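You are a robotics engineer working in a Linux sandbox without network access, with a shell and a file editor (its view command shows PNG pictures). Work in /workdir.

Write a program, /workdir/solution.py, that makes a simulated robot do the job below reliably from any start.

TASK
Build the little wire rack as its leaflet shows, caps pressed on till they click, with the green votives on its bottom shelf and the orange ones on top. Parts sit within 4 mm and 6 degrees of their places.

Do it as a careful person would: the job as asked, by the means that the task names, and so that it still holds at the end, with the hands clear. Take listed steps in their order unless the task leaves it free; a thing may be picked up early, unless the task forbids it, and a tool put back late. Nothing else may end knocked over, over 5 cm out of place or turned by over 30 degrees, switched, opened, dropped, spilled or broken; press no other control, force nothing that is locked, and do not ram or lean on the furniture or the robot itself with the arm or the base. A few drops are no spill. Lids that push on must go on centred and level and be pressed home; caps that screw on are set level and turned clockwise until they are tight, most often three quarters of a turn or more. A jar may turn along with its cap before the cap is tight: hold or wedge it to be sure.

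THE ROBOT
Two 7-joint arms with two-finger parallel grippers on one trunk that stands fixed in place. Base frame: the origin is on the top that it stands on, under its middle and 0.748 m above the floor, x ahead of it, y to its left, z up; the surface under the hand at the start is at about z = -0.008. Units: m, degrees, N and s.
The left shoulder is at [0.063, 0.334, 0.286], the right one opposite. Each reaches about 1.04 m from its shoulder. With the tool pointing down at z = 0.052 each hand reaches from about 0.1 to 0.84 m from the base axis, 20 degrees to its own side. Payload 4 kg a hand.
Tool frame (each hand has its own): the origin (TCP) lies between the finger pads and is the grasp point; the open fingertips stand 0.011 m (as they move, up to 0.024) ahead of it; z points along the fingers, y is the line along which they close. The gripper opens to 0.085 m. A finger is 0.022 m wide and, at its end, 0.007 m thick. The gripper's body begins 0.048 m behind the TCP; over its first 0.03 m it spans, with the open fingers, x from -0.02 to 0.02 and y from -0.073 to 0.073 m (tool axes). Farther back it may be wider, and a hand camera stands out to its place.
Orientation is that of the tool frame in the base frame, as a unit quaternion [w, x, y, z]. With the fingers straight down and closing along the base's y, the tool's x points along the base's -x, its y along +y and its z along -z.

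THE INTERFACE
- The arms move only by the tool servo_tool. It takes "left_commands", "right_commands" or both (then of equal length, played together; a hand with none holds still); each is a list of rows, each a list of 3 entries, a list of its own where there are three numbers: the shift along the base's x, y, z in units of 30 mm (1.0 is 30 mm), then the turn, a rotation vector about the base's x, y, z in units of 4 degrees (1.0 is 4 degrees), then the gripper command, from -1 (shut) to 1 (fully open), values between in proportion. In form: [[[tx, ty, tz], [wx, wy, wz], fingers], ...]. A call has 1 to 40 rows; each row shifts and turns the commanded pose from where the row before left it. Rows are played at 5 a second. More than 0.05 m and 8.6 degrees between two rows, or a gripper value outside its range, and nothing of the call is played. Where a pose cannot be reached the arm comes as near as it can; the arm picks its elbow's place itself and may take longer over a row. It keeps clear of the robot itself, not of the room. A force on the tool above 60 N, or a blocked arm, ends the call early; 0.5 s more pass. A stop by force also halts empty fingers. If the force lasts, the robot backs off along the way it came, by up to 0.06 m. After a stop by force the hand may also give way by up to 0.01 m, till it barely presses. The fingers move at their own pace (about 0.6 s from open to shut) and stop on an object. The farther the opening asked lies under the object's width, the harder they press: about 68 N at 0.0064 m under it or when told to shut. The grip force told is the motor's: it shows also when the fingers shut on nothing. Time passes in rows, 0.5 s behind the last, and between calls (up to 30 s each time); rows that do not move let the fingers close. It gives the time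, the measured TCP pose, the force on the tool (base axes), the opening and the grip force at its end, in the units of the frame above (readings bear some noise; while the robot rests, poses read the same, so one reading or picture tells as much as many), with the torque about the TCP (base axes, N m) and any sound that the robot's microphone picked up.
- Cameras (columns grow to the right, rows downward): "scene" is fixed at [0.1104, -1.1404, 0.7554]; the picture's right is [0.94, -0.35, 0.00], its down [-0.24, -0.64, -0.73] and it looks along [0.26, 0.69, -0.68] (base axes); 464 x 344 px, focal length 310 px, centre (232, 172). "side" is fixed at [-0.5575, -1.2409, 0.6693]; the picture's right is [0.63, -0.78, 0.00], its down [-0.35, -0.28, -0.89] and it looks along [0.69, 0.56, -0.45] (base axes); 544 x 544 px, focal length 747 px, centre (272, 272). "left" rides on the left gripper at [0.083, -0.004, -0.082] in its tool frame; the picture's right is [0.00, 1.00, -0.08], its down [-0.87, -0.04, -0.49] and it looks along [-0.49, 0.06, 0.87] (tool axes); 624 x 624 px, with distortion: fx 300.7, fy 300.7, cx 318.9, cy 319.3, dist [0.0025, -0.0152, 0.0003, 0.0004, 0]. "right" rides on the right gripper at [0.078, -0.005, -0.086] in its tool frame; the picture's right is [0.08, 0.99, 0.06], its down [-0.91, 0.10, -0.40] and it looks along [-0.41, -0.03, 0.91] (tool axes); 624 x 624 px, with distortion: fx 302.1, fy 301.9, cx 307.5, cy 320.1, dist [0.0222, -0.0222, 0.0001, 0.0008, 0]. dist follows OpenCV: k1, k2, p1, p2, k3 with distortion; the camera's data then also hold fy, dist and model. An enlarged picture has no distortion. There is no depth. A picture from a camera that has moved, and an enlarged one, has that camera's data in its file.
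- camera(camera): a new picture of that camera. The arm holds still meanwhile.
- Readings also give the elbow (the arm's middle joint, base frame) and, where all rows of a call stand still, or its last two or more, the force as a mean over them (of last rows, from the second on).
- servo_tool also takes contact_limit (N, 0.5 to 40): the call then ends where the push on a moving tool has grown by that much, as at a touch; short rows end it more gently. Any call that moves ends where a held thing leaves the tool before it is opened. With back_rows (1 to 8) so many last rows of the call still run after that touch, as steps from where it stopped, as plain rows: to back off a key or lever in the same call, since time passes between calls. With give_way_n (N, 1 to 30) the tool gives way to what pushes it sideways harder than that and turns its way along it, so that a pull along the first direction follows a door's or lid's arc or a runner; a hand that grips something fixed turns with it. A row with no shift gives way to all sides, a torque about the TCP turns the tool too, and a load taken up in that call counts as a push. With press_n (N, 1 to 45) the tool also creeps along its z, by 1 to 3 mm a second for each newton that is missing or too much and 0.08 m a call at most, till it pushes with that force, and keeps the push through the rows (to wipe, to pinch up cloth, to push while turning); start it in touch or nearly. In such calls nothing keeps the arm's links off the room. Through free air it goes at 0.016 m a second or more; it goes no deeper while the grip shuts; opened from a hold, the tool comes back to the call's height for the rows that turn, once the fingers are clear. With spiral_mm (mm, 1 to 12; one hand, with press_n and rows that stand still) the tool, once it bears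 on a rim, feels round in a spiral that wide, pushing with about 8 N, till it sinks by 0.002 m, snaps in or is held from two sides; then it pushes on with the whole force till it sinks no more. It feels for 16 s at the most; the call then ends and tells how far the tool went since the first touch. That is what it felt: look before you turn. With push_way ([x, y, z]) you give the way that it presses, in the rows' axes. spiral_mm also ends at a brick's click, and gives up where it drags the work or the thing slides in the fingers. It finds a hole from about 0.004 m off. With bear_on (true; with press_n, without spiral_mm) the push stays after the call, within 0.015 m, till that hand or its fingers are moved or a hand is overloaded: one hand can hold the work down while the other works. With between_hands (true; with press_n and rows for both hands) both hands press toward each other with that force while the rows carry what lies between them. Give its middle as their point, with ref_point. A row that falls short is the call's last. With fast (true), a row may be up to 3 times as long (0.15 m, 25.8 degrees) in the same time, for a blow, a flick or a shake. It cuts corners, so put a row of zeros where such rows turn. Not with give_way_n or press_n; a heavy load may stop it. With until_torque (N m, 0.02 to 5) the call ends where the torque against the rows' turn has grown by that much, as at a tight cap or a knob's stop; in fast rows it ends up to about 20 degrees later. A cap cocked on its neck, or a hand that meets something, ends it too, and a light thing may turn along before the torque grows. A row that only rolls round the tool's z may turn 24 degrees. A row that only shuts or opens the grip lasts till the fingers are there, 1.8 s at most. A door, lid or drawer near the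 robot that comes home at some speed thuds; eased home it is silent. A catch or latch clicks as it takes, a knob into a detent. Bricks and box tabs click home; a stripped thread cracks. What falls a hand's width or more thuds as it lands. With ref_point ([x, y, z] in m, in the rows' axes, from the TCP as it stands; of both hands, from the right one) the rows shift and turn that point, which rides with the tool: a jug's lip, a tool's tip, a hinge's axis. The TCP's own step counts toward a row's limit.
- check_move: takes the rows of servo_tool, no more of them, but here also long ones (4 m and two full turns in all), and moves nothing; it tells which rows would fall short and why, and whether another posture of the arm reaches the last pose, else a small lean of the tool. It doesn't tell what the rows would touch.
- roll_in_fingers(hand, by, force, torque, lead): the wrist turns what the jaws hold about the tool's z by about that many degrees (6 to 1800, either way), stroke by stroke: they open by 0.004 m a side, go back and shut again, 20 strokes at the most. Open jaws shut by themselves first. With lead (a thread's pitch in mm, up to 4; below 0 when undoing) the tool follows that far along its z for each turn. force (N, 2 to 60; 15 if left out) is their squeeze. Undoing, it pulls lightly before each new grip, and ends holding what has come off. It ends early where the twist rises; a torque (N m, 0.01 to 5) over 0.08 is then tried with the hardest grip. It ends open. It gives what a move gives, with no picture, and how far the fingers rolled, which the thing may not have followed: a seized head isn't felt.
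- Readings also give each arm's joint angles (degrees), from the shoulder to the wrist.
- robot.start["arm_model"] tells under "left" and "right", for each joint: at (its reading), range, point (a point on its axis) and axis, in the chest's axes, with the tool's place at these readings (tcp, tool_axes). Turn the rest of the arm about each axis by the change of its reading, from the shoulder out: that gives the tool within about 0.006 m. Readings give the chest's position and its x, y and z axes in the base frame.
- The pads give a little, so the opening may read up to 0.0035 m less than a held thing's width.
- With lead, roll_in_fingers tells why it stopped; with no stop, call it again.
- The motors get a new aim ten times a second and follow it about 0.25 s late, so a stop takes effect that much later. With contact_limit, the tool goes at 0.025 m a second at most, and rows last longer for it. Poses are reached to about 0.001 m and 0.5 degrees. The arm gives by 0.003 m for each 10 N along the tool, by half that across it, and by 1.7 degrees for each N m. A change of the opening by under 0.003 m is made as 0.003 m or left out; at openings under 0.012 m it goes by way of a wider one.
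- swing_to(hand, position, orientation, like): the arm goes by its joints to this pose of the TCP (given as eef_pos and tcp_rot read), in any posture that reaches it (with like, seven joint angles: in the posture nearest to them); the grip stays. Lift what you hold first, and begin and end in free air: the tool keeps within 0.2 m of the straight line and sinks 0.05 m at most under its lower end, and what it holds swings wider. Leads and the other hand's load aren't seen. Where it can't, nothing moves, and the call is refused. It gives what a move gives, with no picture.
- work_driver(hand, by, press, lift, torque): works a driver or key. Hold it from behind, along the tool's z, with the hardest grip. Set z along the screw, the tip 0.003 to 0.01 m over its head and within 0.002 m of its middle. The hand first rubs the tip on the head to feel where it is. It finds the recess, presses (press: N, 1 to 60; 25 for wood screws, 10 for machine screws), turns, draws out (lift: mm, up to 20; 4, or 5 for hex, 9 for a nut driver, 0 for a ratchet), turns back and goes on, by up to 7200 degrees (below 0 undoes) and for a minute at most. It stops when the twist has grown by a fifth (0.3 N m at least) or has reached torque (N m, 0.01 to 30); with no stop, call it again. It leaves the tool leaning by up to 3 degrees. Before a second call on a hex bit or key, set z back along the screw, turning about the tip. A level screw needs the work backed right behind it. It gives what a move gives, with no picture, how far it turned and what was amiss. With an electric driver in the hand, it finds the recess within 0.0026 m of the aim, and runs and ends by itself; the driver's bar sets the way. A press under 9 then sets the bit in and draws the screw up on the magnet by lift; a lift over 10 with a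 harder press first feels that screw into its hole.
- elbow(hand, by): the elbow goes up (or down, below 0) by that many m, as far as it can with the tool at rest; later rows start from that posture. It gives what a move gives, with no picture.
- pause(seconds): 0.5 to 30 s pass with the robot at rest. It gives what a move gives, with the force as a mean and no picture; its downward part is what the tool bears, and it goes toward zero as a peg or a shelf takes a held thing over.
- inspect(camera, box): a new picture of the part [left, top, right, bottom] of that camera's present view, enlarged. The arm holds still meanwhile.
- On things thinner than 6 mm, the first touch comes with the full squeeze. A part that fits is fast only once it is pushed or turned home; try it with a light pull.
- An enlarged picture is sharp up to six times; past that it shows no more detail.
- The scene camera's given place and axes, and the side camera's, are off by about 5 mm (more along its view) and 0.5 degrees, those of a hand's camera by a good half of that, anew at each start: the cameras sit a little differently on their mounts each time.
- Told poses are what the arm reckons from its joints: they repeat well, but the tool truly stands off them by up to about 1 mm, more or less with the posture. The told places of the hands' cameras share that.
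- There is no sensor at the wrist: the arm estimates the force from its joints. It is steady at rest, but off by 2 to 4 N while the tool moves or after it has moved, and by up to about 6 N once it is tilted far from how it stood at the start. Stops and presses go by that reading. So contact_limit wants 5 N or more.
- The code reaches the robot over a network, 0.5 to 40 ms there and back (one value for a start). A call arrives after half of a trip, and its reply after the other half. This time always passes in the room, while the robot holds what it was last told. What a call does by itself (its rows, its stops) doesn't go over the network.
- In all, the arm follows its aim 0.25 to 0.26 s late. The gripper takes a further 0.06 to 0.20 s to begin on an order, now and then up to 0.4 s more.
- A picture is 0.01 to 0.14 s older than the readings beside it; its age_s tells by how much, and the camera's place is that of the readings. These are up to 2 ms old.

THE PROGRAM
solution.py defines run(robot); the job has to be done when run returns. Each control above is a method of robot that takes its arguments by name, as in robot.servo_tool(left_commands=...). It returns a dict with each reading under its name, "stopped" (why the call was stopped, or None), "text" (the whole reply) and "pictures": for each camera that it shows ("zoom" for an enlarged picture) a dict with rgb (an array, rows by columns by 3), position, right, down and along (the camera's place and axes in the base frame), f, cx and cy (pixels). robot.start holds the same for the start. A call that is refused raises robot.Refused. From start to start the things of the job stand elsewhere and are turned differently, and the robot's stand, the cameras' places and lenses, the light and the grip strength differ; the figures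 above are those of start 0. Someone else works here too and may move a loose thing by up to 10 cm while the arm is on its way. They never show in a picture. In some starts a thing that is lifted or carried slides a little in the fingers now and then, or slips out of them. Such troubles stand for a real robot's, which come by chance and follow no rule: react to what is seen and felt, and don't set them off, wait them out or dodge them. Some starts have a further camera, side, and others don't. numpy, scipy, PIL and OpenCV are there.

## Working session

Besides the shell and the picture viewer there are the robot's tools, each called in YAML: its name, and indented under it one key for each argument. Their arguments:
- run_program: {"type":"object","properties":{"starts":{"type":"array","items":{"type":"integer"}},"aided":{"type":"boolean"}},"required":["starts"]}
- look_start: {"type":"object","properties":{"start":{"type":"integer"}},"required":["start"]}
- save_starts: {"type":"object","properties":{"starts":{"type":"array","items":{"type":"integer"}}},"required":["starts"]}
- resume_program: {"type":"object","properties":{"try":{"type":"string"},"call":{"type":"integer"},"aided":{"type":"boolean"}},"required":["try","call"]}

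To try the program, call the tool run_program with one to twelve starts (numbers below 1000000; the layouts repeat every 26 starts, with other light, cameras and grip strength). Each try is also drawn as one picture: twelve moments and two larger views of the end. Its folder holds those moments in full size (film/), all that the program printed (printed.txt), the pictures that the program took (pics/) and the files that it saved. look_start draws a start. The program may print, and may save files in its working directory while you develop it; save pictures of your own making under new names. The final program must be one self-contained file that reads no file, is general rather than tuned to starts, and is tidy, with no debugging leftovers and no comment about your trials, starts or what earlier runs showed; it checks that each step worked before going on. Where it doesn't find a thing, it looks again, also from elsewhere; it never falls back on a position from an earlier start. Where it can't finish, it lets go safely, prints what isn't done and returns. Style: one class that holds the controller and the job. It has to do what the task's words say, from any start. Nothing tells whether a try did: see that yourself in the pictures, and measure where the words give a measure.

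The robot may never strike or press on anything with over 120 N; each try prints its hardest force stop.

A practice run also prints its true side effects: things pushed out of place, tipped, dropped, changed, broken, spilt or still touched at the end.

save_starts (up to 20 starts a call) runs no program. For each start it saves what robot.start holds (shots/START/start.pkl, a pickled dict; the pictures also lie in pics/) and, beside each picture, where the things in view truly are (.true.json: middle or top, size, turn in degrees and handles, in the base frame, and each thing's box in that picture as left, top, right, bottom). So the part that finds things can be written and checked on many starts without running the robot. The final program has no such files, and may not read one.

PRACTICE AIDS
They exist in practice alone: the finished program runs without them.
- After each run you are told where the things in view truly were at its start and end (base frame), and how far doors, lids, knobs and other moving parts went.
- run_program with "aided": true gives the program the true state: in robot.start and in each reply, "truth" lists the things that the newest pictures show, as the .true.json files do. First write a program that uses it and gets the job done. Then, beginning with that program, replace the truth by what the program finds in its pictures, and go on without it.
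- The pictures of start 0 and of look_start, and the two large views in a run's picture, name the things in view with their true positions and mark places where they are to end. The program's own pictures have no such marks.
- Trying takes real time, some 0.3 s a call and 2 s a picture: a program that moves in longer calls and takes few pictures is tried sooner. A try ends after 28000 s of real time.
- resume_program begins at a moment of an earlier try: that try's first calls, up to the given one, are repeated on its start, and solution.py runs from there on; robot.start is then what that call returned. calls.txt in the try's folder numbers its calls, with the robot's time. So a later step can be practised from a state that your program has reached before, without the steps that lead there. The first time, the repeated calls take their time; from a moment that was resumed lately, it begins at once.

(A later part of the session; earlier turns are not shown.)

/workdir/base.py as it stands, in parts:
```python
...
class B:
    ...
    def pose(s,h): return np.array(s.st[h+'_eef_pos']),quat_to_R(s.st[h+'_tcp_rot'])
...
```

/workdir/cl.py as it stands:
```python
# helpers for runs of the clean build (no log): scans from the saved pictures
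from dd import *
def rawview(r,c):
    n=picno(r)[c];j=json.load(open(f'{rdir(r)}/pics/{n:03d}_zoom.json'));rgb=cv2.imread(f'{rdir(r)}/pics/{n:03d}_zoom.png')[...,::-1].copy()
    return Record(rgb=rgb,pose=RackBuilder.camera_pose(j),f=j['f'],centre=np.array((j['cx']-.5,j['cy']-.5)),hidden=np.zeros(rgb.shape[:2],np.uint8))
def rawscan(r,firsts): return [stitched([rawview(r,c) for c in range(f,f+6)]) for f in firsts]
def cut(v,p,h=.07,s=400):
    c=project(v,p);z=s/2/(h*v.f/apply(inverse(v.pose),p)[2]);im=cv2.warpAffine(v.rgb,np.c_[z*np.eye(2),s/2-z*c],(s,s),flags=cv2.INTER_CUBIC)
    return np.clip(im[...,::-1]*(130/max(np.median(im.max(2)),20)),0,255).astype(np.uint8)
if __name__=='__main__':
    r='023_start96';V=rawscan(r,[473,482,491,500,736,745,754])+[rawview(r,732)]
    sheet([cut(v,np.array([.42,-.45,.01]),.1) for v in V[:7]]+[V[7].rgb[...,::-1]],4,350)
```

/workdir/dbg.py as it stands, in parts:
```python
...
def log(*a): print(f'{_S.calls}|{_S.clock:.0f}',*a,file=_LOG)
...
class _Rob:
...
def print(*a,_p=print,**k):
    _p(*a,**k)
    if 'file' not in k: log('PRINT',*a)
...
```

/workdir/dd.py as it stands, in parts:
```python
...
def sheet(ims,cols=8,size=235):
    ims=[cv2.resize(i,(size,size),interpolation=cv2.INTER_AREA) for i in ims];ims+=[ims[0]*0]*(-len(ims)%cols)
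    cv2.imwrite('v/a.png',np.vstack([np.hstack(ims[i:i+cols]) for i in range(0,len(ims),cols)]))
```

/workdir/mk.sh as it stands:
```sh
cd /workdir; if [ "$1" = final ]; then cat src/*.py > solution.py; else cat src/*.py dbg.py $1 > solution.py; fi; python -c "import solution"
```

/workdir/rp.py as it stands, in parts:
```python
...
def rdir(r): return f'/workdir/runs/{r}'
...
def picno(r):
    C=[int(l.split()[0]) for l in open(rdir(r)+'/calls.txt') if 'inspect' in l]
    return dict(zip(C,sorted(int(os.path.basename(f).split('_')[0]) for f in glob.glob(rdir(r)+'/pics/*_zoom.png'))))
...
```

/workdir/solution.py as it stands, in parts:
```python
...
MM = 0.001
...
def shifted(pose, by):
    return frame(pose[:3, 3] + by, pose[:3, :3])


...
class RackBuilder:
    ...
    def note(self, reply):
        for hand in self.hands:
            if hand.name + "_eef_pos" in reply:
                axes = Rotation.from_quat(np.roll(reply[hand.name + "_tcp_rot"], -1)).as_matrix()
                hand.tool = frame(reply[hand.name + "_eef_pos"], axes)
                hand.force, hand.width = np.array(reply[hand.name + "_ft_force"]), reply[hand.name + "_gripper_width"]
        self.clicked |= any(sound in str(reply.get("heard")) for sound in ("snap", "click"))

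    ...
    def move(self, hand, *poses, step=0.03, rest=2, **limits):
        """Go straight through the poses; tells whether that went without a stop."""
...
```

```bash
cd /workdir && cat dd.py | head -60; awk '$2>930 && $2<1130' runs/029_start110/calls.txt | awk '{printf "%s:%s:%s ", $1,$2,substr($4,1,3)}'; echo; ls runs/029_start110/pics | sed 's/.*_//' | sort | uniq -c; ls runs/029_start110/film
```

```text
from rp import *
DS=[1,3,4,6,8,10,13,16,18,20,22,24]
def scans(r,lo,hi):
    S=state(r);C=[c for c in picno(r) if lo<c<=hi];groups=[]
    for c in C:
        if groups and groups[-1][-1]==c-1: groups[-1].append(c)
        else: groups.append([c])
    L={int(l.split('|')[0]):l for l in open(rdir(r)+'/log.txt') if re.match(r'\d+\|\d+     s',l)};V=[]
    for g in groups:
        if len(g)<6: continue
        l=L[g[0]-1];h=S.hands[l.split()[2]=='l'];w=float(re.search(r' w ([\d.]+) ',l)[1])*MM
        V.append(stitched([pview(r,c,h,w) for c in g[-6:]]))
    return V
def dropset(n,old=True):
    r=f'019_start{n}';T=open(rdir(r)+'/log.txt').read();a,b=(int(re.search(f'PICS{i} (\\d+)',T)[1]) for i in (0,1))
    return state(r),old and scans(r,0,a)[:12],scans(r,b,9999),pickle.load(open(rdir(r)+'/truth.pkl','rb'))
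def mosaic(V,area,z,grain=.001):
    im=np.zeros((*map_size(area,grain),3),np.uint8);best=np.full(im.shape[:2],9.);v_,u_=np.indices(best.shape)
    for v in V:
        if f:=laid_flat(v,area,z,grain):
            w,rgb,seen=f;d=np.hypot(area[0]+u_[w]*grain-v.pose[0,3],area[1]+v_[w]*grain-v.pose[1,3])+9*(seen==0);m=d<best[w];im[w][m]=rgb[m];best[w][m]=d[m]
    return np.clip(im[...,::-1]*(130/np.median(im.max(2))),0,255).astype(np.uint8)
if __name__=='__main__':
    ims=[]
    for n in DS:
        S,_,V,T=dropset(n,0);c=S.rack.pose[:3,3];ims.append(mosaic(V,np.array([.1,c[1]-.36,.66,c[1]+.44]),S.table+.012,.0008))
    print([t for t in T if 'post' in t['name']][2])
    for k in (0,1): cv2.imwrite(f'v/d{k}.png',np.vstack([np.hstack([cv2.resize(i,(620,886),interpolation=cv2.INTER_AREA) for i in ims[6*k+j:6*k+j+3]]) for j in (0,3)]))

def show(p,V,i=0,text=''):
    v=best_views(V,apply(p.pose,p.kind.middle))[i];c=project(v,apply(p.pose,p.kind.middle));h=max(p.kind.size*2700,40);z=150/h
    w=Record(rgb=cv2.warpAffine(v.rgb,np.c_[z*np.eye(2),150-z*c],(300,300),flags=cv2.INTER_CUBIC),pose=v.pose,f=v.f*z,centre=v.centre*z+150-z*c,hidden=np.zeros((300,300),np.uint8))
    im=overlay(w,[(p.kind.sparse,p.pose)],150/np.percentile(w.rgb.max(2),70),18);cv2.putText(im,'%s %.2f %d'%(text,p.match,tilt_of(p.pose)/DEG),(3,20),0,.7,(0,255,255),2)
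    a,b=project(w,apply(p.pose,[p.kind.middle,2*p.kind.middle])).astype(int).tolist();cv2.arrowedLine(im,a,b,(0,0,255),2);return im
def sheet(ims,cols=8,size=235):
    ims=[cv2.resize(i,(size,size),interpolation=cv2.INTER_AREA) for i in ims];ims+=[ims[0]*0]*(-len(ims)%cols)
    cv2.imwrite('v/a.png',np.vstack([np.hstack(ims[i:i+cols]) for i in range(0,len(ims),cols)]))
697:930.8:ser 698:933.7:ser 699:935.5:ser 700:937.2:ser 701:938.7:ser 702:941.9:swi 703:943.0:ser 704:943.1:ins 705:944.8:ser 706:953.3:ser 707:954.6:ser 708:956.7:ser 709:959.2:ser 710:960.6:ser 711:963.1:ser 712:980.2:ser 713:981.6:ser 714:982.6:ser 715:983.5:ser 716:984.4:ser 717:985.3:ser 718:986.7:ser 719:988.4:ser 720:989.1:ser 721:990.2:swi 722:991.3:ser 723:991.4:ins 724:993.1:ser 725:1000.1:ser 726:1002.2:ser 727:1004.6:ser 728:1006.1:ser 729:1008.1:ser 730:1012.5:ser 731:1013.8:ser 732:1015.2:ser 733:1017.7:ser 734:1018.5:ser 735:1022.8:swi 736:1023.9:ser 737:1023.9:ins 738:1024.7:ser 739:1025.5:swi 740:1026.7:ser 741:1026.7:ins 742:1027.4:ser 743:1030.5:swi 744:1031.7:ser 745:1031.7:ins 746:1031.7:ins 747:1031.8:ins 748:1031.8:ins 749:1031.8:ins 750:1031.8:ins 751:1032.6:ser 752:1034.6:swi 753:1035.7:ser 754:1035.8:ins 755:1035.8:ins 756:1035.8:ins 757:1035.8:ins 758:1035.9:ins 759:1035.9:ins 760:1036.8:ser 761:1039.8:swi 762:1042.8:swi 763:1043.9:ser 764:1044.6:ser 765:1047.1:swi 766:1049.6:swi 767:1050.7:ser 768:1050.7:ins 769:1050.8:ins 770:1050.8:ins 771:1050.8:ins 772:1050.9:ins 773:1050.9:ins 774:1051.7:ser 775:1053.7:swi 776:1054.8:ser 777:1054.8:ins 778:1054.8:ins 779:1054.9:ins 780:1054.9:ins 781:1054.9:ins 782:1055.0:ins 783:1059.4:ser 784:1062.0:swi 785:1065.2:swi 786:1066.3:ser 787:1067.1:ser 788:1069.3:swi 789:1072.3:swi 790:1073.4:ser 791:1073.5:ins 792:1073.5:ins 793:1073.5:ins 794:1073.5:ins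 795:1073.6:ins 796:1073.6:ins 797:1074.4:ser 798:1076.6:swi 799:1077.7:ser 800:1077.8:ins 801:1077.8:ins 802:1077.8:ins 803:1077.8:ins 804:1077.9:ins 805:1077.9:ins 806:1078.7:ser 807:1081.1:swi 808:1082.2:ser 809:1082.2:ins 810:1082.3:ins 811:1082.3:ins 812:1082.3:ins 813:1082.4:ins 814:1082.4:ins 815:1083.2:ser 816:1086.0:swi 817:1087.9:ser 818:1087.9:ins 819:1087.9:ins 820:1088.0:ins 821:1088.0:ins 822:1088.0:ins 823:1088.0:ins 824:1088.9:ser 825:1090.9:swi 826:1092.0:ser 827:1092.0:ins 828:1092.1:ins 829:1092.1:ins 830:1092.1:ins 831:1092.2:ins 832:1092.2:ins 833:1093.0:ser 834:1094.9:swi 835:1096.0:ser 836:1096.0:ins 837:1096.0:ins 838:1096.1:ins 839:1096.1:ins 840:1096.1:ins 841:1096.2:ins 842:1097.0:ser 843:1098.8:swi 844:1100.0:ser 845:1100.0:ins 846:1100.0:ins 847:1100.0:ins 848:1100.1:ins 849:1100.1:ins 850:1100.1:ins 851:1100.9:ser 852:1102.9:swi 853:1104.0:ser 854:1104.0:ins 855:1104.1:ins 856:1104.1:ins 857:1104.1:ins 858:1104.2:ins 859:1104.2:ins 860:1105.0:ser 861:1108.3:swi 862:1111.5:swi 863:1112.6:ser 864:1113.4:ser 865:1115.6:swi 866:1116.8:ser 867:1116.8:ins 868:1116.8:ins 869:1116.8:ins 870:1116.9:ins 871:1116.9:ins 872:1116.9:ins 873:1117.7:ser 874:1119.7:swi 875:1120.8:ser 876:1120.8:ins 877:1120.8:ins 878:1120.9:ins 879:1120.9:ins 880:1121.0:ins 881:1121.0:ins 882:1121.8:ser 883:1123.7:swi 884:1124.8:ser 885:1124.8:ins 886:1124.8:ins 887:1124.9:ins 888:1124.9:ins 889:1125.0:ins 890:1125.0:ins 891:1125.8:ser 892:1127.8:swi 893:1128.9:ser 894:1128.9:ins 895:1128.9:ins 896:1129.0:ins 897:1129.0:ins 898:1129.0:ins 899:1129.1:ins 
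      1 left.json
      1 left.png
      1 right.json
      1 right.png
      1 scene.json
      1 scene.png
      1 side.json
      1 side.png
    999 zoom.json
    999 zoom.png
00_0s.png
01_52s.png
02_107s.png
03_174s.png
04_270s.png
05_416s.png
06_650s.png
07_802s.png
08_993s.png
09_1227s.png
10_1510s.png
11_1852s.png
```

```bash
cd /workdir && cat > z1.py <<'E'
from cl import *
r='029_start110'
ims=[]
for c in [c for c in picno(r) if 655<c<=741]:
    v=rawview(r,c);im=np.clip(v.rgb[...,::-1]*1.6,0,255).astype(np.uint8);cv2.putText(im,str(c),(5,30),0,1,(0,255,255),2);ims.append(im);print(c,v.pose[:3,3].round(3),v.pose[:3,2].round(2))
sheet(ims,4,400)
E
python z1.py; awk '$1>655 && $1<705' runs/029_start110/calls.txt | awk '{printf "%s:%s:%s ", $1,$2,substr($4,1,3)}'
```

```text
657 [ 0.3  -0.1   0.44] [-0.34  0.33 -0.88]
658 [ 0.3  -0.1   0.44] [-0.34  0.33 -0.88]
659 [ 0.3  -0.1   0.44] [-0.34  0.33 -0.88]
660 [ 0.3  -0.1   0.44] [-0.34  0.33 -0.88]
664 [ 0.55 -0.39  0.26] [-0.46  0.07 -0.88]
668 [ 0.51 -0.46  0.18] [-0.11  0.46 -0.88]
676 [0.32 0.02 0.39] [-0.43 -0.19 -0.88]
688 [0.25 0.04 0.47] [ 0.01 -0.47 -0.88]
692 [ 0.5  -0.37  0.26] [-0.39 -0.27 -0.88]
696 [ 0.47 -0.46  0.18] [-0.11  0.46 -0.88]
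704 [ 0.36 -0.11  0.39] [-0.43 -0.18 -0.88]
723 [ 0.36 -0.11  0.37] [-0.44 -0.19 -0.88]
737 [ 0.29 -0.09  0.46] [ 0.   -0.48 -0.88]
741 [ 0.29 -0.09  0.47] [-0.   -0.47 -0.88]
656:853.9:ser 657:854.0:ins 658:854.0:ins 659:854.0:ins 660:854.1:ins 661:855.5:ser 662:861.2:swi 663:862.3:ser 664:862.4:ins 665:863.1:ser 666:867.3:swi 667:869.4:ser 668:869.4:ins 669:871.0:ser 670:874.1:ser 671:875.6:ser 672:877.4:ser 673:879.3:ser 674:883.0:swi 675:884.1:ser 676:884.1:ins 677:885.9:ser 678:893.0:ser 679:895.2:ser 680:897.7:ser 681:899.0:ser 682:903.3:ser 683:904.9:ser 684:907.6:ser 685:908.4:ser 686:912.7:swi 687:913.8:ser 688:913.8:ins 689:915.0:ser 690:918.7:swi 691:919.8:ser 692:919.8:ins 693:920.6:ser 694:927.1:swi 695:929.2:ser 696:929.2:ins 697:930.8:ser 698:933.7:ser 699:935.5:ser 700:937.2:ser 701:938.7:ser 702:941.9:swi 703:943.0:ser 704:943.1:ins 
```

View /workdir/v/a.png

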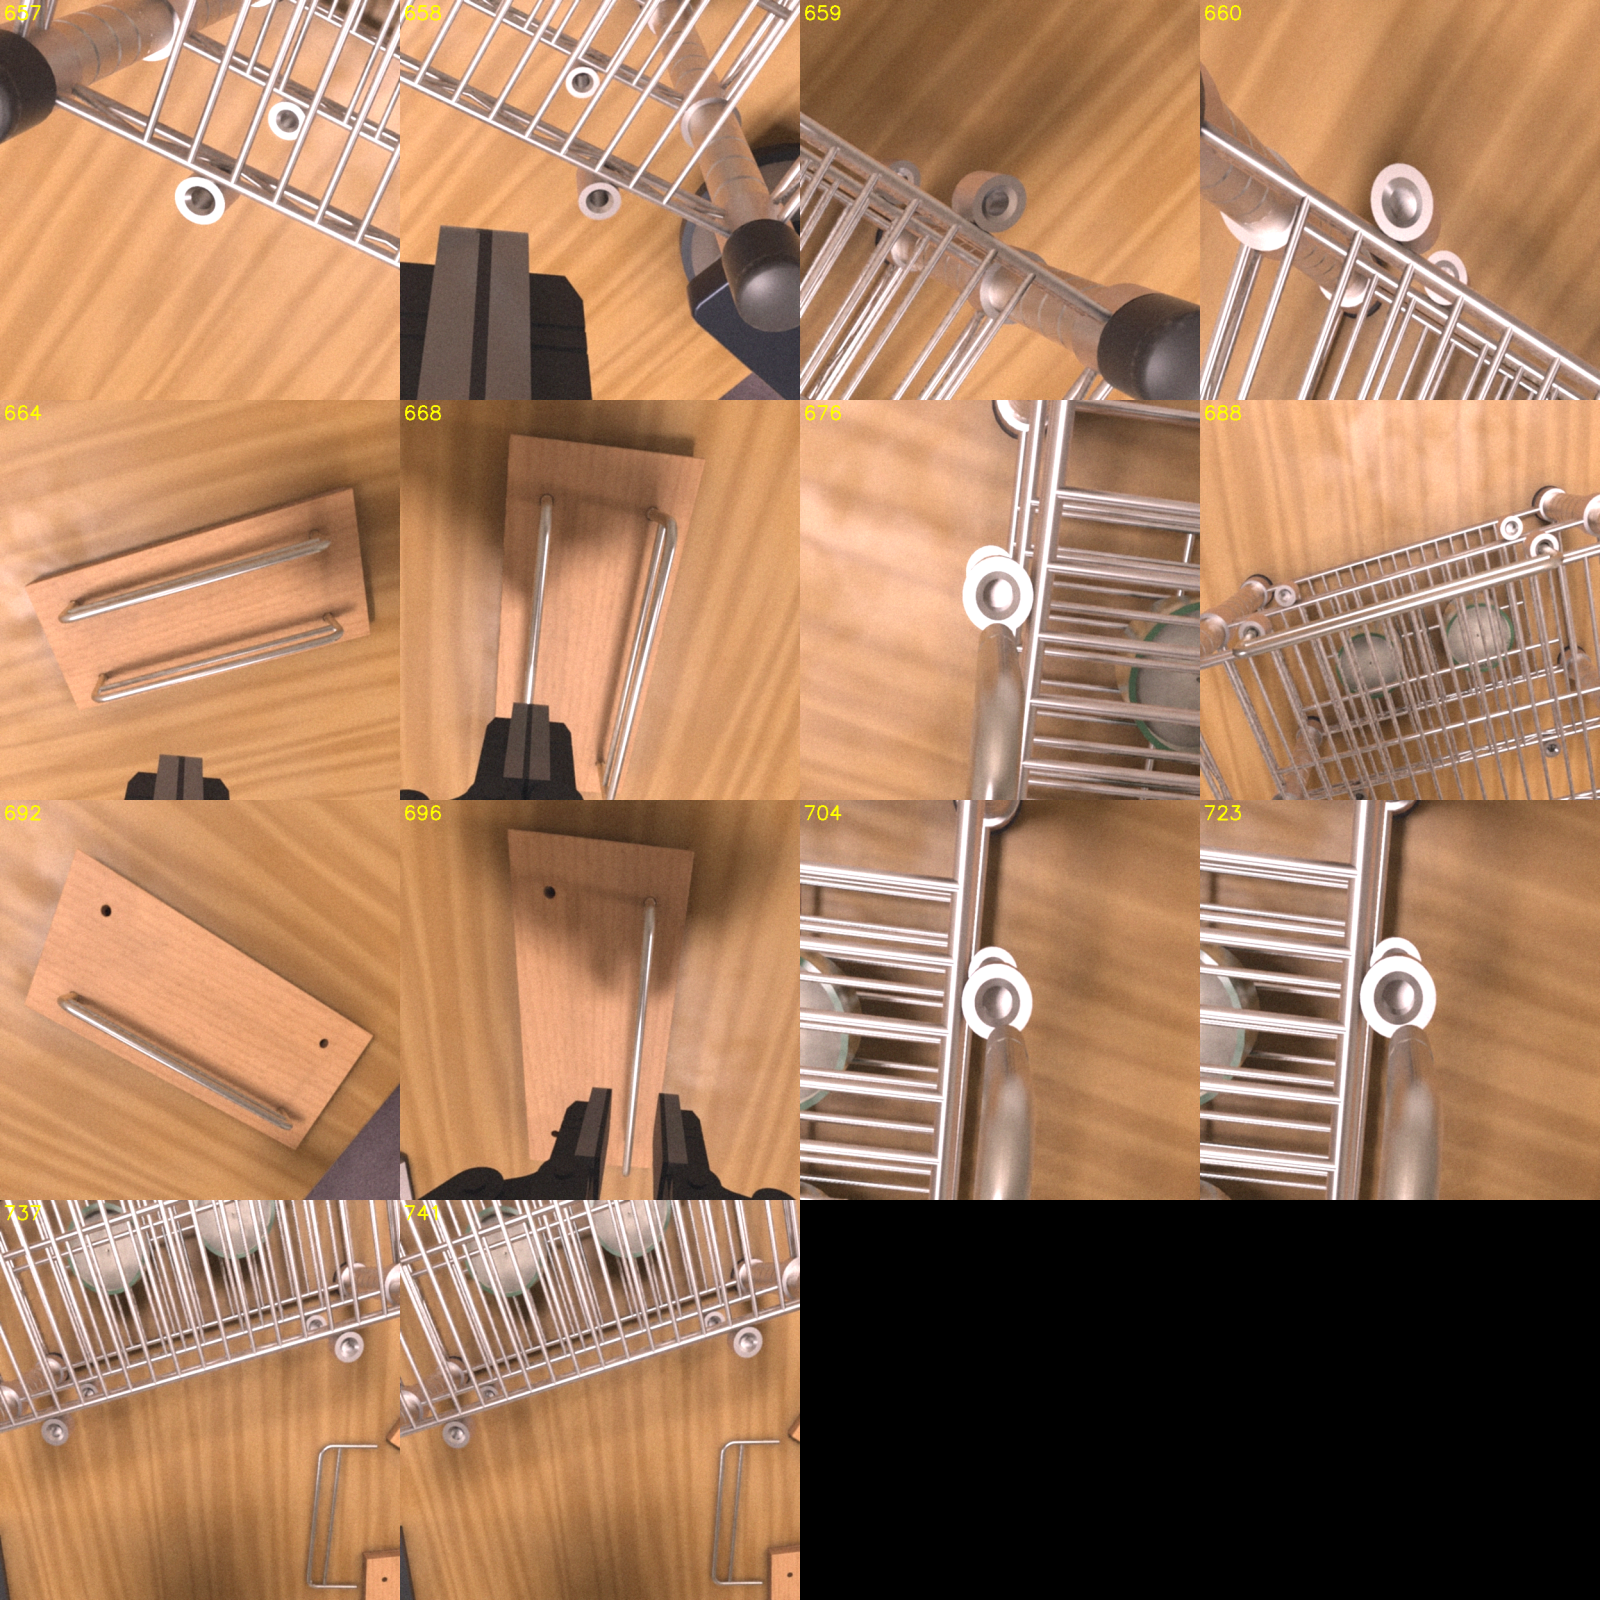

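View /workdir/runs/029_start110/film/08_993s.png

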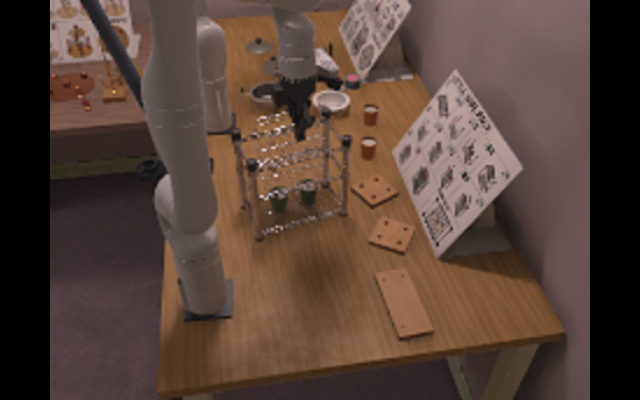

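```bash
cd /workdir && cat > z1.py <<'E'
from cl import *
np.set_printoptions(precision=4,suppress=True)
r='029_start110'
for c in [668,676,696,704,723]:
    v=rawview(r,c);print(c,(v.pose[:3,3]*1000).round(1),v.pose[:3,2],v.f,v.centre)
n=picno(r)[704];print(open(f'{rdir(r)}/pics/{n:03d}_zoom.json').read())
E
python z1.py; cat dbg.py; cat t5.py; cat lg.sh
```

```text
668 [ 512.5 -458.1  178.7] [-0.1067  0.4585 -0.8823] 638.2 [233.2 436.9]
676 [317.6  20.9 388.6] [-0.4303 -0.19   -0.8825] 1572.7 [ 311.2 1016.8]
696 [ 470.1 -463.5  179. ] [-0.1101  0.4609 -0.8806] 588.3 [394.1 420.4]
704 [ 357.5 -110.   387.3] [-0.4332 -0.1848 -0.8822] 1572.7 [ 323.3 1016.8]
723 [ 357.3 -110.   374.1] [-0.436  -0.1876 -0.8802] 1571.5 [ 329.3 1004.5]
{"position": [0.3575, -0.11, 0.3873], "right": [0.3867, -0.9222, 0.0033], "down": [-0.8142, -0.3397, 0.4709], "along": [-0.4332, -0.1848, -0.8821], "f": 1572.7, "cx": 323.8, "cy": 1017.3, "age_s": 0.035}


# ======== development logging (not part of the final program)
import time as _t, os as _os, pickle as _pk, traceback as _tb, resource as _rs
cv2.setNumThreads(1)
np.set_printoptions(precision=1,suppress=True,linewidth=220,floatmode='fixed')
_LOG=open('log.txt','w',buffering=1);_S=Record(n=0,calls=0,clock=0,t0=_t.time(),pics=None,depth=0)
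def log(*a): print(f'{_S.calls}|{_S.clock:.0f}',*a,file=_LOG)
def p6(T): return np.r_[T[:3,3]/MM,rotvec(T[:3,:3])/DEG]
def _wrap(name,before=None,after=None):
    f=getattr(RackBuilder,name,None)
    if f is None: return
    def g(s,*a,**k):
        if before: before(s,*a,**k)
        try: r=f(s,*a,**k)
        except Setback as e: log('!!',name,e);raise
        if after: after(s,r,*a,**k)
        return r
    setattr(RackBuilder,name,g)
class _Rob:
    def __init__(s,r): s._r=r
    def __getattr__(s,name):
        f=getattr(s._r,name)
        if name not in('servo_tool','swing_to','inspect','pause','camera','check_move'): return f
        def g(**k):
            _S.calls+=1;r=f(**k);_S.clock=r.get('clock',_S.clock)
            if 'truth' in r and r['truth']: _S.truth=r['truth']
            if name in('inspect','camera','check_move'): return r
            h=k.get('hand') or [x for x in k if 'commands' in x][0][:-9]
            ex={a:v for a,v in r.items() if not a.startswith(('left','right','chest','text','pictures','truth','clock')) and v}
            if 'as much as was asked' in str(ex.get('stopped')): ex['stopped']='touch'
            ex={a:(v.split('): ')[-1][:40] if a=='stopped' else v) for a,v in ex.items() if not a.startswith('stopped in')}
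            q=np.array(r[h+'_joint angles']).round().astype(int)
            log('   ',name[:5],h[0],np.array(r[h+'_eef_pos'])/MM,'F',np.array(r[h+'_ft_force']),'w',round(r[h+'_gripper_width']/MM,1),r[h+'_finger_force'],'q',q,'*' if ex else '',ex or '')
            return r
        return g
_sight=sight
def sight(view,mark,pose,reach,*a,**k):
    g=_sight(view,mark,pose,reach,*a,**k)
    if _S.pics is not None: _S.pics.append((view,mark,g))
    return g
def _draw(view,items,name):
    im=view.rgb[...,::-1].astype(np.float32);im=np.clip(im*(120/max(np.median(im.max(2)),40)),0,255).astype(np.uint8).copy();im[(view.hidden>0)&(np.indices(view.hidden.shape).sum(0)%8==0),0]=200
    for (sh,T),col in zip(items,[(0,255,0),(0,0,255),(255,255,0)]):
        for p in outline(sh,T,view)[1]: cv2.circle(im,tuple(np.round(p*16).astype(int).tolist()),18,col,-1,cv2.LINE_AA,4)
    _os.makedirs('o',exist_ok=True);cv2.imwrite(f'o/{name}.jpg',im)
def _mb(s,*a,**k): _S.pics=[]
def _ma(s,r,hand,marks,pose,*a,**k):
    P,_S.pics=_S.pics,None;tag=_tb.extract_stack()[-3].name;n0=_S.n+1
    for v,m,g in P:
        _S.n+=1;_draw(v,([(m.shape,g.pose)] if g else [])+([(m.shape,r@frame(m.offset))] if r is not None else []),f'{_S.n:03d}')
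    log('  M',tag,f'#{n0}','NONE' if r is None else p6(inverse(pose)@r),' '.join('-' if not g else f'{100*g.match:.0f}'+('' if r is None else f'/{np.linalg.norm(miss(g,apply(r,g.offset)))/MM:.1f}/{(apply(r,g.offset)-g.point)@unit(g.point-g.eye)/MM:.0f}') for v,m,g in P))
_wrap('measure',_mb,_ma)
def _sv(s,r,*a,**k):
    log('SURVEY',s.scale and round(s.scale,4),round(s.table/MM,1),[(p.kind.name[:2],int(100*p.match)) for p in s.loose],'MB',_rs.getrusage(0).ru_maxrss>>10,'real',int(_t.time()-_S.t0))
    log('   ',[(p.kind.name[:2],*(p.pose[:2,3]/MM).round().astype(int).tolist()) for p in s.loose])
_wrap('survey',None,_sv)
_wrap('candidates',None,lambda s,r,v,k,a:s.rack and log('CAND',k.name,s.missing(k.name),'all' if a is None else 'near',[('%d'%(100*margin(p)),*(apply(p.pose,p.kind.bulk[:,3].max()/2*Z)/MM).round().astype(int).tolist(),'up' if p.kind.waiting else int(tilt_of(p.pose)/DEG)) for p in r[:s.missing(k.name)+2]],'cpu',int(_t.process_time())))
_held_pose=held_pose
def held_pose(shots,kind,pose,tool):
    whole,pivot=kind.whole,inverse(pose)@tool;t=_t.process_time();r=_held_pose(shots,kind,pose,tool);n0=_S.n+1
    if not shots: return r
    for v,m in shots: _S.n+=1;_draw(v,[(whole,pose)]+([(whole,r)] if r is not None else []),f'{_S.n:03d}')
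    log('  M feel',f'#{n0}','NONE' if r is None else p6(inverse(pose@pivot)@r@pivot),r is not None and int(100*edge_match(whole,r,[w for v,m in shots if (w:=window_on(v,whole,r,MM))])),'%.1fs'%(_t.process_time()-t))
    return r
def _save(s,*a,**k):
    _os.makedirs('st',exist_ok=True);d={k:v for k,v in vars(s).items() if k not in('robot','troubles')};L=[h.lens for h in s.hands];d['at_first']=amended(s.at_first,views=[])
    for h in s.hands: h.lens=(None,*h.lens[1:])
    _pk.dump(d,open(f'st/{_S.calls}.pkl','wb'))
    for h,l in zip(s.hands,L): h.lens=l
def _cb(s,b,*a,**k):
    _save(s);A=b.part.pose@b.spin@b.grip.pose;B=s.rack.pose@b.place@b.grip.pose
    log('PLAN',b.part.kind.name,b.hand.name,b.part.pose[:3,3]/MM,'cost %.1f tilt %.0f %.0f part %.0f %.0f'%(b.cost,180-tilt_of(A)/DEG,180-tilt_of(B)/DEG,tilt_of(b.part.pose)/DEG,tilt_of(b.place)/DEG),'' if a else 'ASIDE')
_wrap('carry',_cb,lambda s,r,*a,**k:log('CARRY',r));_wrap('find_again',_save)
_wrap('calibrate',None,lambda s,r,h:log('CAL',h.name,p6(h.mount@inverse(h.told_mount))))
_wrap('seat',None,lambda s,r,h,T,d:log('SEAT',r,(h.tool-T)[:3,3]/MM))
for _n in('pick','put','click','fly','locate'):_wrap(_n)
_wrap('find_rack',lambda s,st:log('STEP',st.name))
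def print(*a,_p=print,**k):
    _p(*a,**k)
    if 'file' not in k: log('PRINT',*a)
_CFG=eval(open('/workdir/cfg.txt').read());_START=int('0'+(_os.getcwd().split('_start')+[''])[1])
if _CFG.get('state'):
    def _init(s,robot):
        vars(s).update(_pk.load(open('/workdir/runs/%s/st/%d.pkl'%_CFG['state'],'rb')));s.robot=robot;s.troubles=(Setback,robot.Refused);s.unclicked=0;s.note(robot.start);_S.calls=_CFG['state'][1]
        for h in s.hands: h.lens=(np.zeros((624,624,3),np.uint8),*h.lens[1:])
        s.kit=make_kit(s.scale)
        for p in s.loose+s.fitted: p.kind=s.kit[p.kind.name].fallen if hasattr(p.kind,'sparse') else s.kit[p.kind.name]
        old,s.steps=s.steps,make_steps(s.scale)
        for a,b in zip(old,s.steps): b.done=a.done
    RackBuilder.__init__=_init;RackBuilder.prepare=lambda s:exec(_CFG.get('then',''),globals(),dict(s=s))
_run=run
def run(robot):
    try: _run(_Rob(robot))
    except Exception: log(_tb.format_exc());raise
    finally: log('END real',int(_t.time()-_S.t0),'cpu',int(_t.process_time()),'MB',_rs.getrusage(0).ru_maxrss>>10)


# ---- injected drops
_R=np.random.default_rng(_START);_fly=RackBuilder.fly
_DROPS=list(_CFG['drops'].get(_START,[]))
def _dfly(s,h,goal):
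    if h.load and h.load.kind.waiting and _DROPS and s.rack:
        k=next(i for i,st in enumerate(s.steps) if len(st.done)<len(st.places))
        if (k,len(s.steps[k].done))==_DROPS[0] and h.load.kind.name==s.steps[k].name:
            _DROPS.pop(0);o=s.other(h)
            up,sw,down=route(h,h.tool,goal,hand_balls(h.width,h.load.kind,h.hold),s.obstacles(h.load)+arm_blocks(o,o.tool),s.table);u=_R.random()
            if u<.6: z=_R.uniform(h.tool[2,3],up[-1][2,3]);s.move(h,*climb(h,h.tool,z));rest=[raised(h,h.tool,z+.05)]
            else:
                s.move(h,*up);W=sweep(h,h.tool,sw[0]);i=_R.integers(len(W));s.swing(h,W[i]);rest=W[i:i+4]
            log('DROP',h.load.kind.name,h.load.pose[:3,3]/MM,round(u,2));h.load=None;h.opening=h.width+.008;s.move(h,*rest,rest=5)
            raise Setback('injected')
    return _fly(s,h,goal)
RackBuilder.fly=_dfly
# usage: lg.sh run from to
awk -F'|' -v a=$2 -v b=$3 '$1>=a && $1<=b' /workdir/runs/$1*/log.txt | sed 's/  */ /g;s/\[ /[/g' | if [ -z "$4" ]; then sed 's/ q \[[^]]*\]//'; else cat; fi | cut -c1-${W:-170}
```

```bash
cd /workdir && ls runs | tr '\n' ' '; grep -h -A3 -i "sound" runs/02[0-8]*/log.txt | head -60
```

```text
003_start0 004_start0 005_start0 006_start0 006_start10 006_start6 006_start9 007_start1 007_start11 007_start12 007_start13 007_start14 007_start2 007_start3 007_start4 007_start5 007_start7 007_start8 008_start15 008_start16 008_start17 008_start18 008_start19 008_start20 008_start21 008_start22 008_start23 008_start24 008_start25 009_start0 010_start0 011_start24 012_start7 013_start26 013_start27 013_start28 013_start29 013_start30 013_start31 013_start32 013_start36 013_start39 013_start41 013_start42 013_start44 014_start39 014_start42 015_start42 015_start44 016_start42 017_start26 018_start26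 018_start33 019_start1 019_start10 019_start13 019_start16 019_start18 019_start20 019_start22 019_start24 019_start3 019_start4 019_start6 019_start8 020_start52 020_start53 020_start54 020_start55 020_start56 020_start57 020_start58 020_start59 020_start60 020_start61 020_start62 020_start63 021_start58 021_start60 021_start61 021_start64 021_start65 021_start66 021_start67 021_start68 021_start69 021_start70 021_start71 021_start72 022_start73 022_start74 022_start75 022_start76 022_start77 022_start78 022_start79 022_start80 022_start81 022_start82 022_start83 022_start84 023_start85 023_start86 023_start87 023_start88 023_start89 023_start90 023_start91 023_start92 023_start93 023_start94 023_start95 023_start96 024_start100 024_start101 024_start102 024_start103 024_start104 024_start105 024_start106 024_start107 024_start96 024_start97 024_start98 024_start99 025_start96 026_start96 027_start96 028_start97 029_start110 
```

```bash
cd /workdir && cp solution.py final_v5.py && cat > t6.py <<'E'


def run(robot):
    R=_Rob(robot);s=RackBuilder.__new__(RackBuilder);s.robot=R;s.clicked=False
    s.hands=[Record(name=n,side=sd,opening=0.0,load=None) for n,sd in(('right',1),('left',-1))]
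    s.note(robot.start);h=s.hands[0]
    def tr(tag):
        r=R.camera(camera='scene')
        for t in r.get('truth',[]):
            if 'rail' in t['name']: log(tag,{k:v for k,v in t.items() if k not in('box',)})
    log({k:v for k,v in robot.start.items() if k not in('pictures','truth','arm_model')})
    tr('start')
    s.move(h,shifted(h.tool,-.028*Z),step=1.2*MM,contact_limit=6);tr('a')
    for i in range(11):
        ok=s.move(h,shifted(h.tool,-.002*Z),step=1.2*MM,contact_limit=6);tr(i)
        if i%3==1: R.inspect(camera='scene',box=[200,80,300,180]);R.camera(camera='right')
        if not ok: break
E
sh mk.sh t6.py
```

```text
(no output)
```

resume_program:
  try: "029_start110"
  call: 705
  aided: true

```text
start 110: the program ran to its end; ended at 966 s after 33 calls; force stops 0; side effects: rack rail1 is still touched; picture: runs/030_start110/film.png
truly, at the start (base frame, m): footed wire shelf middle [0.268, -0.065, 0.01], turned 16.0 degrees; long post middle [0.477, -0.069, 0.071], turned -77.0 degrees; long post middle [0.494, 0.012, 0.071], turned 160.0 degrees; long post middle [0.493, -0.173, 0.071], turned 138.0 degrees; long post middle [0.457, -0.181, 0.071], turned -168.0 degrees; small wire shelf middle [0.271, 0.21, -0.001], turned -93.0 degrees; short post middle [0.508, -0.018, 0.056], turned -137.0 degrees; short post middle [0.522, -0.161, 0.056], turned -112.0 degrees; short post middle [0.457, -0.029, 0.056], turned 145.0 degrees; short post middle [0.505, -0.204, 0.056], turned 153.0 degrees; small wire shelf middle [0.344, -0.367, -0.001], turned -86.0 degrees; guard rail middle [0.503, -0.383, 0.02], turned 97.0 degrees; guard rail middle [0.46, -0.388, 0.02], turned 97.0 degrees; green votive middle [0.44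, 0.274, 0.018], turned 177.0 degrees; green votive middle [0.418, 0.167, 0.018], turned -87.0 degrees; orange votive middle [0.493, 0.137, 0.018], turned 85.0 degrees
truly, at the end (base frame, m): footed wire shelf middle [0.267, -0.067, 0.01], turned 17.0 degrees; long post middle [0.358, 0.023, 0.078], turned -75.0 degrees; long post middle [0.142, -0.041, 0.078], turned 117.0 degrees; long post middle [0.393, -0.092, 0.078], turned 124.0 degrees; long post middle [0.176, -0.157, 0.078], turned 164.0 degrees; small wire shelf middle [0.268, -0.066, 0.119], turned -163.0 degrees; short post middle [0.358, 0.023, 0.177], turned -150.0 degrees; short post middle [0.177, -0.157, 0.177], turned -140.0 degrees; short post middle [0.142, -0.042, 0.177], turned 116.0 degrees; short post middle [0.393, -0.092, 0.177], turned 154.0 degrees; small wire shelf middle [0.267, -0.068, 0.203], turned -163.0 degrees; guard rail middle [0.247, -0.003, 0.223], turned -163.0 degrees; guard rail middle [0.285, -0.112, 0.235], turned -163.0 degrees; green votive middle [0.305, -0.058, 0.04], turned 134.0 degrees; green votive middle [0.23, -0.078, 0.04], turned -81.0 degrees; orange votive middle [0.493, 0.137, 0.018], turned 85.0 degrees
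```

```bash
cd /workdir && cut -c1-420 runs/030_start110/log.txt | grep -v "0\.247, "
```

```text
0|0 {'stopped': None, 'text': "clock: 944.8\nleft_eef_pos: [0.3389, 0.5256, 0.4191]\nleft_tcp_rot: [0.001, 0.954, 0.301, -0.003]\nleft_ft_force: [-0.7, 0.5, 1.8]\nleft_mean force: [-0.55, 0.51, 1.71]\nleft_torque: [0.03, -0.28, 0.09]\nleft_gripper_width: 0.0\nleft_finger_force: 69.0\nleft_joint angles: [-31.3, 3.9, 4.4, 81.9, -0.3, 94.6, 0.6]\nleft_elbow: [0.082, 0.3497, 0.7058]\nright_eef_pos: [0.2854, -0.1118, 0.28
1|0 start {'name': 'guard rail', 'centre': [0.285, -0.112, 0.282], 'size': [0.134, 0.004, 0.048], 'yaw': -163.0, 'tilt': 1, 'foot_top_z': [0.258, 0.306]}
2|951     servo r [ 285.3 -112.3  257.2] F [-2.5  0.4 -1.9] w 3.6 80.8 q [ 35   4 -10 112   0  63 -27]  
3|951 a {'name': 'guard rail', 'centre': [0.285, -0.112, 0.254], 'size': [0.134, 0.004, 0.048], 'yaw': -163.0, 'tilt': 1, 'foot_top_z': [0.229, 0.278]}
4|952     servo r [ 285.5 -112.4  255.1] F [-2.0  0.8 -2.4] w 3.6 80.8 q [ 35   4 -10 112   1  63 -27]  
5|952 0 {'name': 'guard rail', 'centre': [0.285, -0.112, 0.251], 'size': [0.134, 0.004, 0.048], 'yaw': -163.0, 'tilt': 1, 'foot_top_z': [0.227, 0.276]}
6|953     servo r [ 285.6 -112.3  252.5] F [-2.2  1.1 -0.2] w 3.6 80.7 q [ 35   5 -10 113   1  62 -27]  
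7|953 1 {'name': 'guard rail', 'centre': [0.285, -0.112, 0.249], 'size': [0.134, 0.004, 0.048], 'yaw': -163.0, 'tilt': 1, 'foot_top_z': [0.225, 0.273]}
10|955     servo r [ 285.4 -112.2  251.3] F [-1.7 -0.7 -1.9] w 3.6 81.2 q [ 35   5 -10 113   1  62 -27]  
11|955 2 {'name': 'guard rail', 'centre': [0.285, -0.112, 0.247], 'size': [0.134, 0.004, 0.048], 'yaw': -163.0, 'tilt': 1, 'foot_top_z': [0.223, 0.272]}
12|956     servo r [ 285.3 -112.2  249.1] F [-2.1 -0.3 -0.4] w 3.6 80.7 q [ 35   5 -10 113   1  62 -27]  
13|956 3 {'name': 'guard rail', 'centre': [0.285, -0.112, 0.245], 'size': [0.134, 0.004, 0.048], 'yaw': -163.0, 'tilt': 1, 'foot_top_z': [0.221, 0.27]}
14|958     servo r [ 285.5 -112.3  246.7] F [-0.8  0.0 -1.1] w 3.6 80.7 q [ 35   5 -10 113   1  61 -27]  
15|958 4 {'name': 'guard rail', 'centre': [0.285, -0.112, 0.243], 'size': [0.134, 0.004, 0.048], 'yaw': -163.0, 'tilt': 1, 'foot_top_z': [0.219, 0.267]}
18|959     servo r [ 285.6 -112.1  244.4] F [-2.2  1.7 -1.1] w 3.6 81.1 q [ 35   5 -10 114   1  61 -27]  
19|959 5 {'name': 'guard rail', 'centre': [0.285, -0.112, 0.241], 'size': [0.134, 0.004, 0.048], 'yaw': -163.0, 'tilt': 1, 'foot_top_z': [0.217, 0.265]}
20|960     servo r [ 285.6 -112.3  243.2] F [-2.1  0.6  0.7] w 3.6 81.5 q [ 35   5 -10 114   1  60 -27]  
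21|960 6 {'name': 'guard rail', 'centre': [0.285, -0.112, 0.24], 'size': [0.134, 0.004, 0.048], 'yaw': -163.0, 'tilt': 1, 'foot_top_z': [0.215, 0.264]}
22|962     servo r [ 285.4 -112.1  240.9] F [-1.1  0.2 -3.0] w 3.6 81.2 q [ 35   5 -10 114   1  60 -27]  
23|962 7 {'name': 'guard rail', 'centre': [0.285, -0.112, 0.237], 'size': [0.134, 0.004, 0.048], 'yaw': -163.0, 'tilt': 1, 'foot_top_z': [0.213, 0.262]}
26|963     servo r [ 285.6 -112.2  239.3] F [-3.0 -0.9 -1.9] w 3.6 80.9 q [ 35   6 -10 114   1  60 -28]  
27|963 8 {'name': 'guard rail', 'centre': [0.285, -0.112, 0.236], 'size': [0.134, 0.004, 0.048], 'yaw': -163.0, 'tilt': 1, 'foot_top_z': [0.211, 0.26]}
28|964     servo r [ 285.6 -111.9  238.2] F [-3.1  0.7  0.3] w 3.6 80.6 q [ 35   6 -10 114   1  60 -27]  
29|964 9 {'name': 'guard rail', 'centre': [0.285, -0.112, 0.235], 'size': [0.134, 0.004, 0.048], 'yaw': -163.0, 'tilt': 0, 'foot_top_z': [0.211, 0.259]}
30|966     servo r [ 285.6 -111.8  238.2] F [-4.1 -0.1  5.2] w 3.6 80.9 q [ 35   6 -10 114   1  60 -27]  
31|966 10 {'name': 'guard rail', 'centre': [0.285, -0.112, 0.235], 'size': [0.134, 0.004, 0.048], 'yaw': -163.0, 'tilt': 0, 'foot_top_z': [0.211, 0.259]}
```

```bash
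cd /workdir; n=$(grep -n "PLAN rail" runs/021_start64/log.txt | head -1 | cut -d: -f1); sed -n "$n,+36p" runs/021_start64/log.txt | sed 's/ q \[[^]]*\]//' | cut -c1-150
```

```text
628|858 PLAN rail right [ 465.9 -695.0   -2.2] cost 3.8 tilt 0 0 part 0 0 
629|860     servo r [ 207.9 -376.9  343.0] F [-0.2 -1.2  1.0] w 30.0 0.1  
630|863     swing r [ 437.0 -689.1  199.7] F [-2.2  0.4  2.1] w 30.0 0.1  
631|864     servo r [ 436.3 -688.2  179.2] F [-0.7  1.5  2.1] w 30.0 0.1  
632|864   M locate #114 [ 0.1  0.7 -0.0  0.0  0.0 -0.1] 74/0.0/-1
633|865     servo r [ 436.4 -688.0  200.7] F [-1.4 -0.7 -0.3] w 30.0 0.1  
634|870     swing r [ 466.8 -694.4  200.2] F [-1.1  0.7  2.4] w 30.0 0.1  
635|872     servo r [ 466.8 -695.4   97.3] F [-1.4 -0.7  1.9] w 30.0 0.1  
636|872   M locate #115 [-0.2  0.2 -0.0  0.0  0.0 -0.0] 70/0.0/-0
637|873     servo r [ 466.5 -695.2   77.9] F [-0.7 -0.6  2.4] w 16.0 0.0  
638|876     servo r [ 466.4 -695.1   36.8] F [-1.9  0.4  2.7] w 16.0 0.1  
639|878     servo r [ 466.4 -695.1   36.7] F [-1.4 -0.4  1.1] w 3.6 24.1  
640|880     servo r [ 466.3 -695.4   71.9] F [ 0.4 -1.1  0.8] w 3.6 24.6  
641|881     servo r [ 466.0 -695.7  199.8] F [-0.4 -1.7  1.0] w 3.6 24.5  
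642|884     swing r [ 296.4 -385.5  287.3] F [ 0.1 -0.8  2.0] w 3.6 24.3  
643|885     servo r [ 297.3 -385.0  286.8] F [ 0.0 -1.0  0.4] w 3.6 23.9  
644|885   M put #116 [-0.4  0.5 -0.0  0.0  0.0  0.0] 73/0.0/-1
645|887     servo r [ 280.0 -390.8  268.0] F [-0.3  0.9  2.7] w 3.6 24.3  
646|894     servo r [ 279.9 -390.5  232.2] F [-0.1 -0.6  3.1] w 3.6 24.3 * {'stopped': 'touch'}
647|896     servo r [ 298.1 -384.9  272.4] F [-0.9 -0.5  1.2] w 3.6 24.3  
648|898     servo r [ 298.1 -385.3  244.4] F [-0.7  0.4  3.5] w 3.6 24.5  
649|900     servo r [ 297.5 -385.2  236.4] F [-0.7  0.5  2.7] w 3.6 24.6  
650|904     servo r [ 297.7 -385.3  221.6] F [-2.9 -0.4  2.8] w 3.6 24.7 * {'stopped': 'touch'}
650|904 SEAT True [-0.1 -0.1 -0.4]
651|905     servo r [ 297.7 -385.3  221.5] F [-2.9 -0.4  2.3] w 16.0 0.0  
652|908     servo r [ 297.0 -385.1  281.3] F [-2.2 -0.5  1.2] w 16.0 0.1  
653|909     servo r [ 297.0 -385.1  281.2] F [-2.2 -0.5  1.2] w 16.0 0.0  
654|913     swing r [ 270.5 -374.6  364.5] F [-1.2 -0.6  1.2] w 16.0 0.1  
655|914     servo r [ 269.8 -374.2  364.5] F [-2.1 -0.5  0.8] w 16.0 0.2  
656|914   M locate #117 [ 0.1 -0.1 -0.0  0.0  0.0  0.1] 49/0.0/-1
656|914 CARRY True
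656|914 PLAN rail right [ 504.9 -688.7   -2.6] cost 4.7 tilt 0 0 part 0 0 
657|915     servo r [ 269.8 -374.2  364.5] F [-2.2 -0.5  0.8] w 16.0 0.1  
658|918     swing r [ 475.8 -682.1  199.3] F [ 0.6 -0.3  1.8] w 16.0 0.0  
659|920     servo r [ 476.0 -681.8  179.1] F [-0.5  0.0  1.2] w 16.0 0.0  
660|920   M locate #118 [0.4 0.1 0.0 0.0 0.0 0.5] 73/0.0/1
661|920     servo r [ 475.5 -681.4  199.6] F [-0.1  0.2  3.0] w 16.0 0.0  
```

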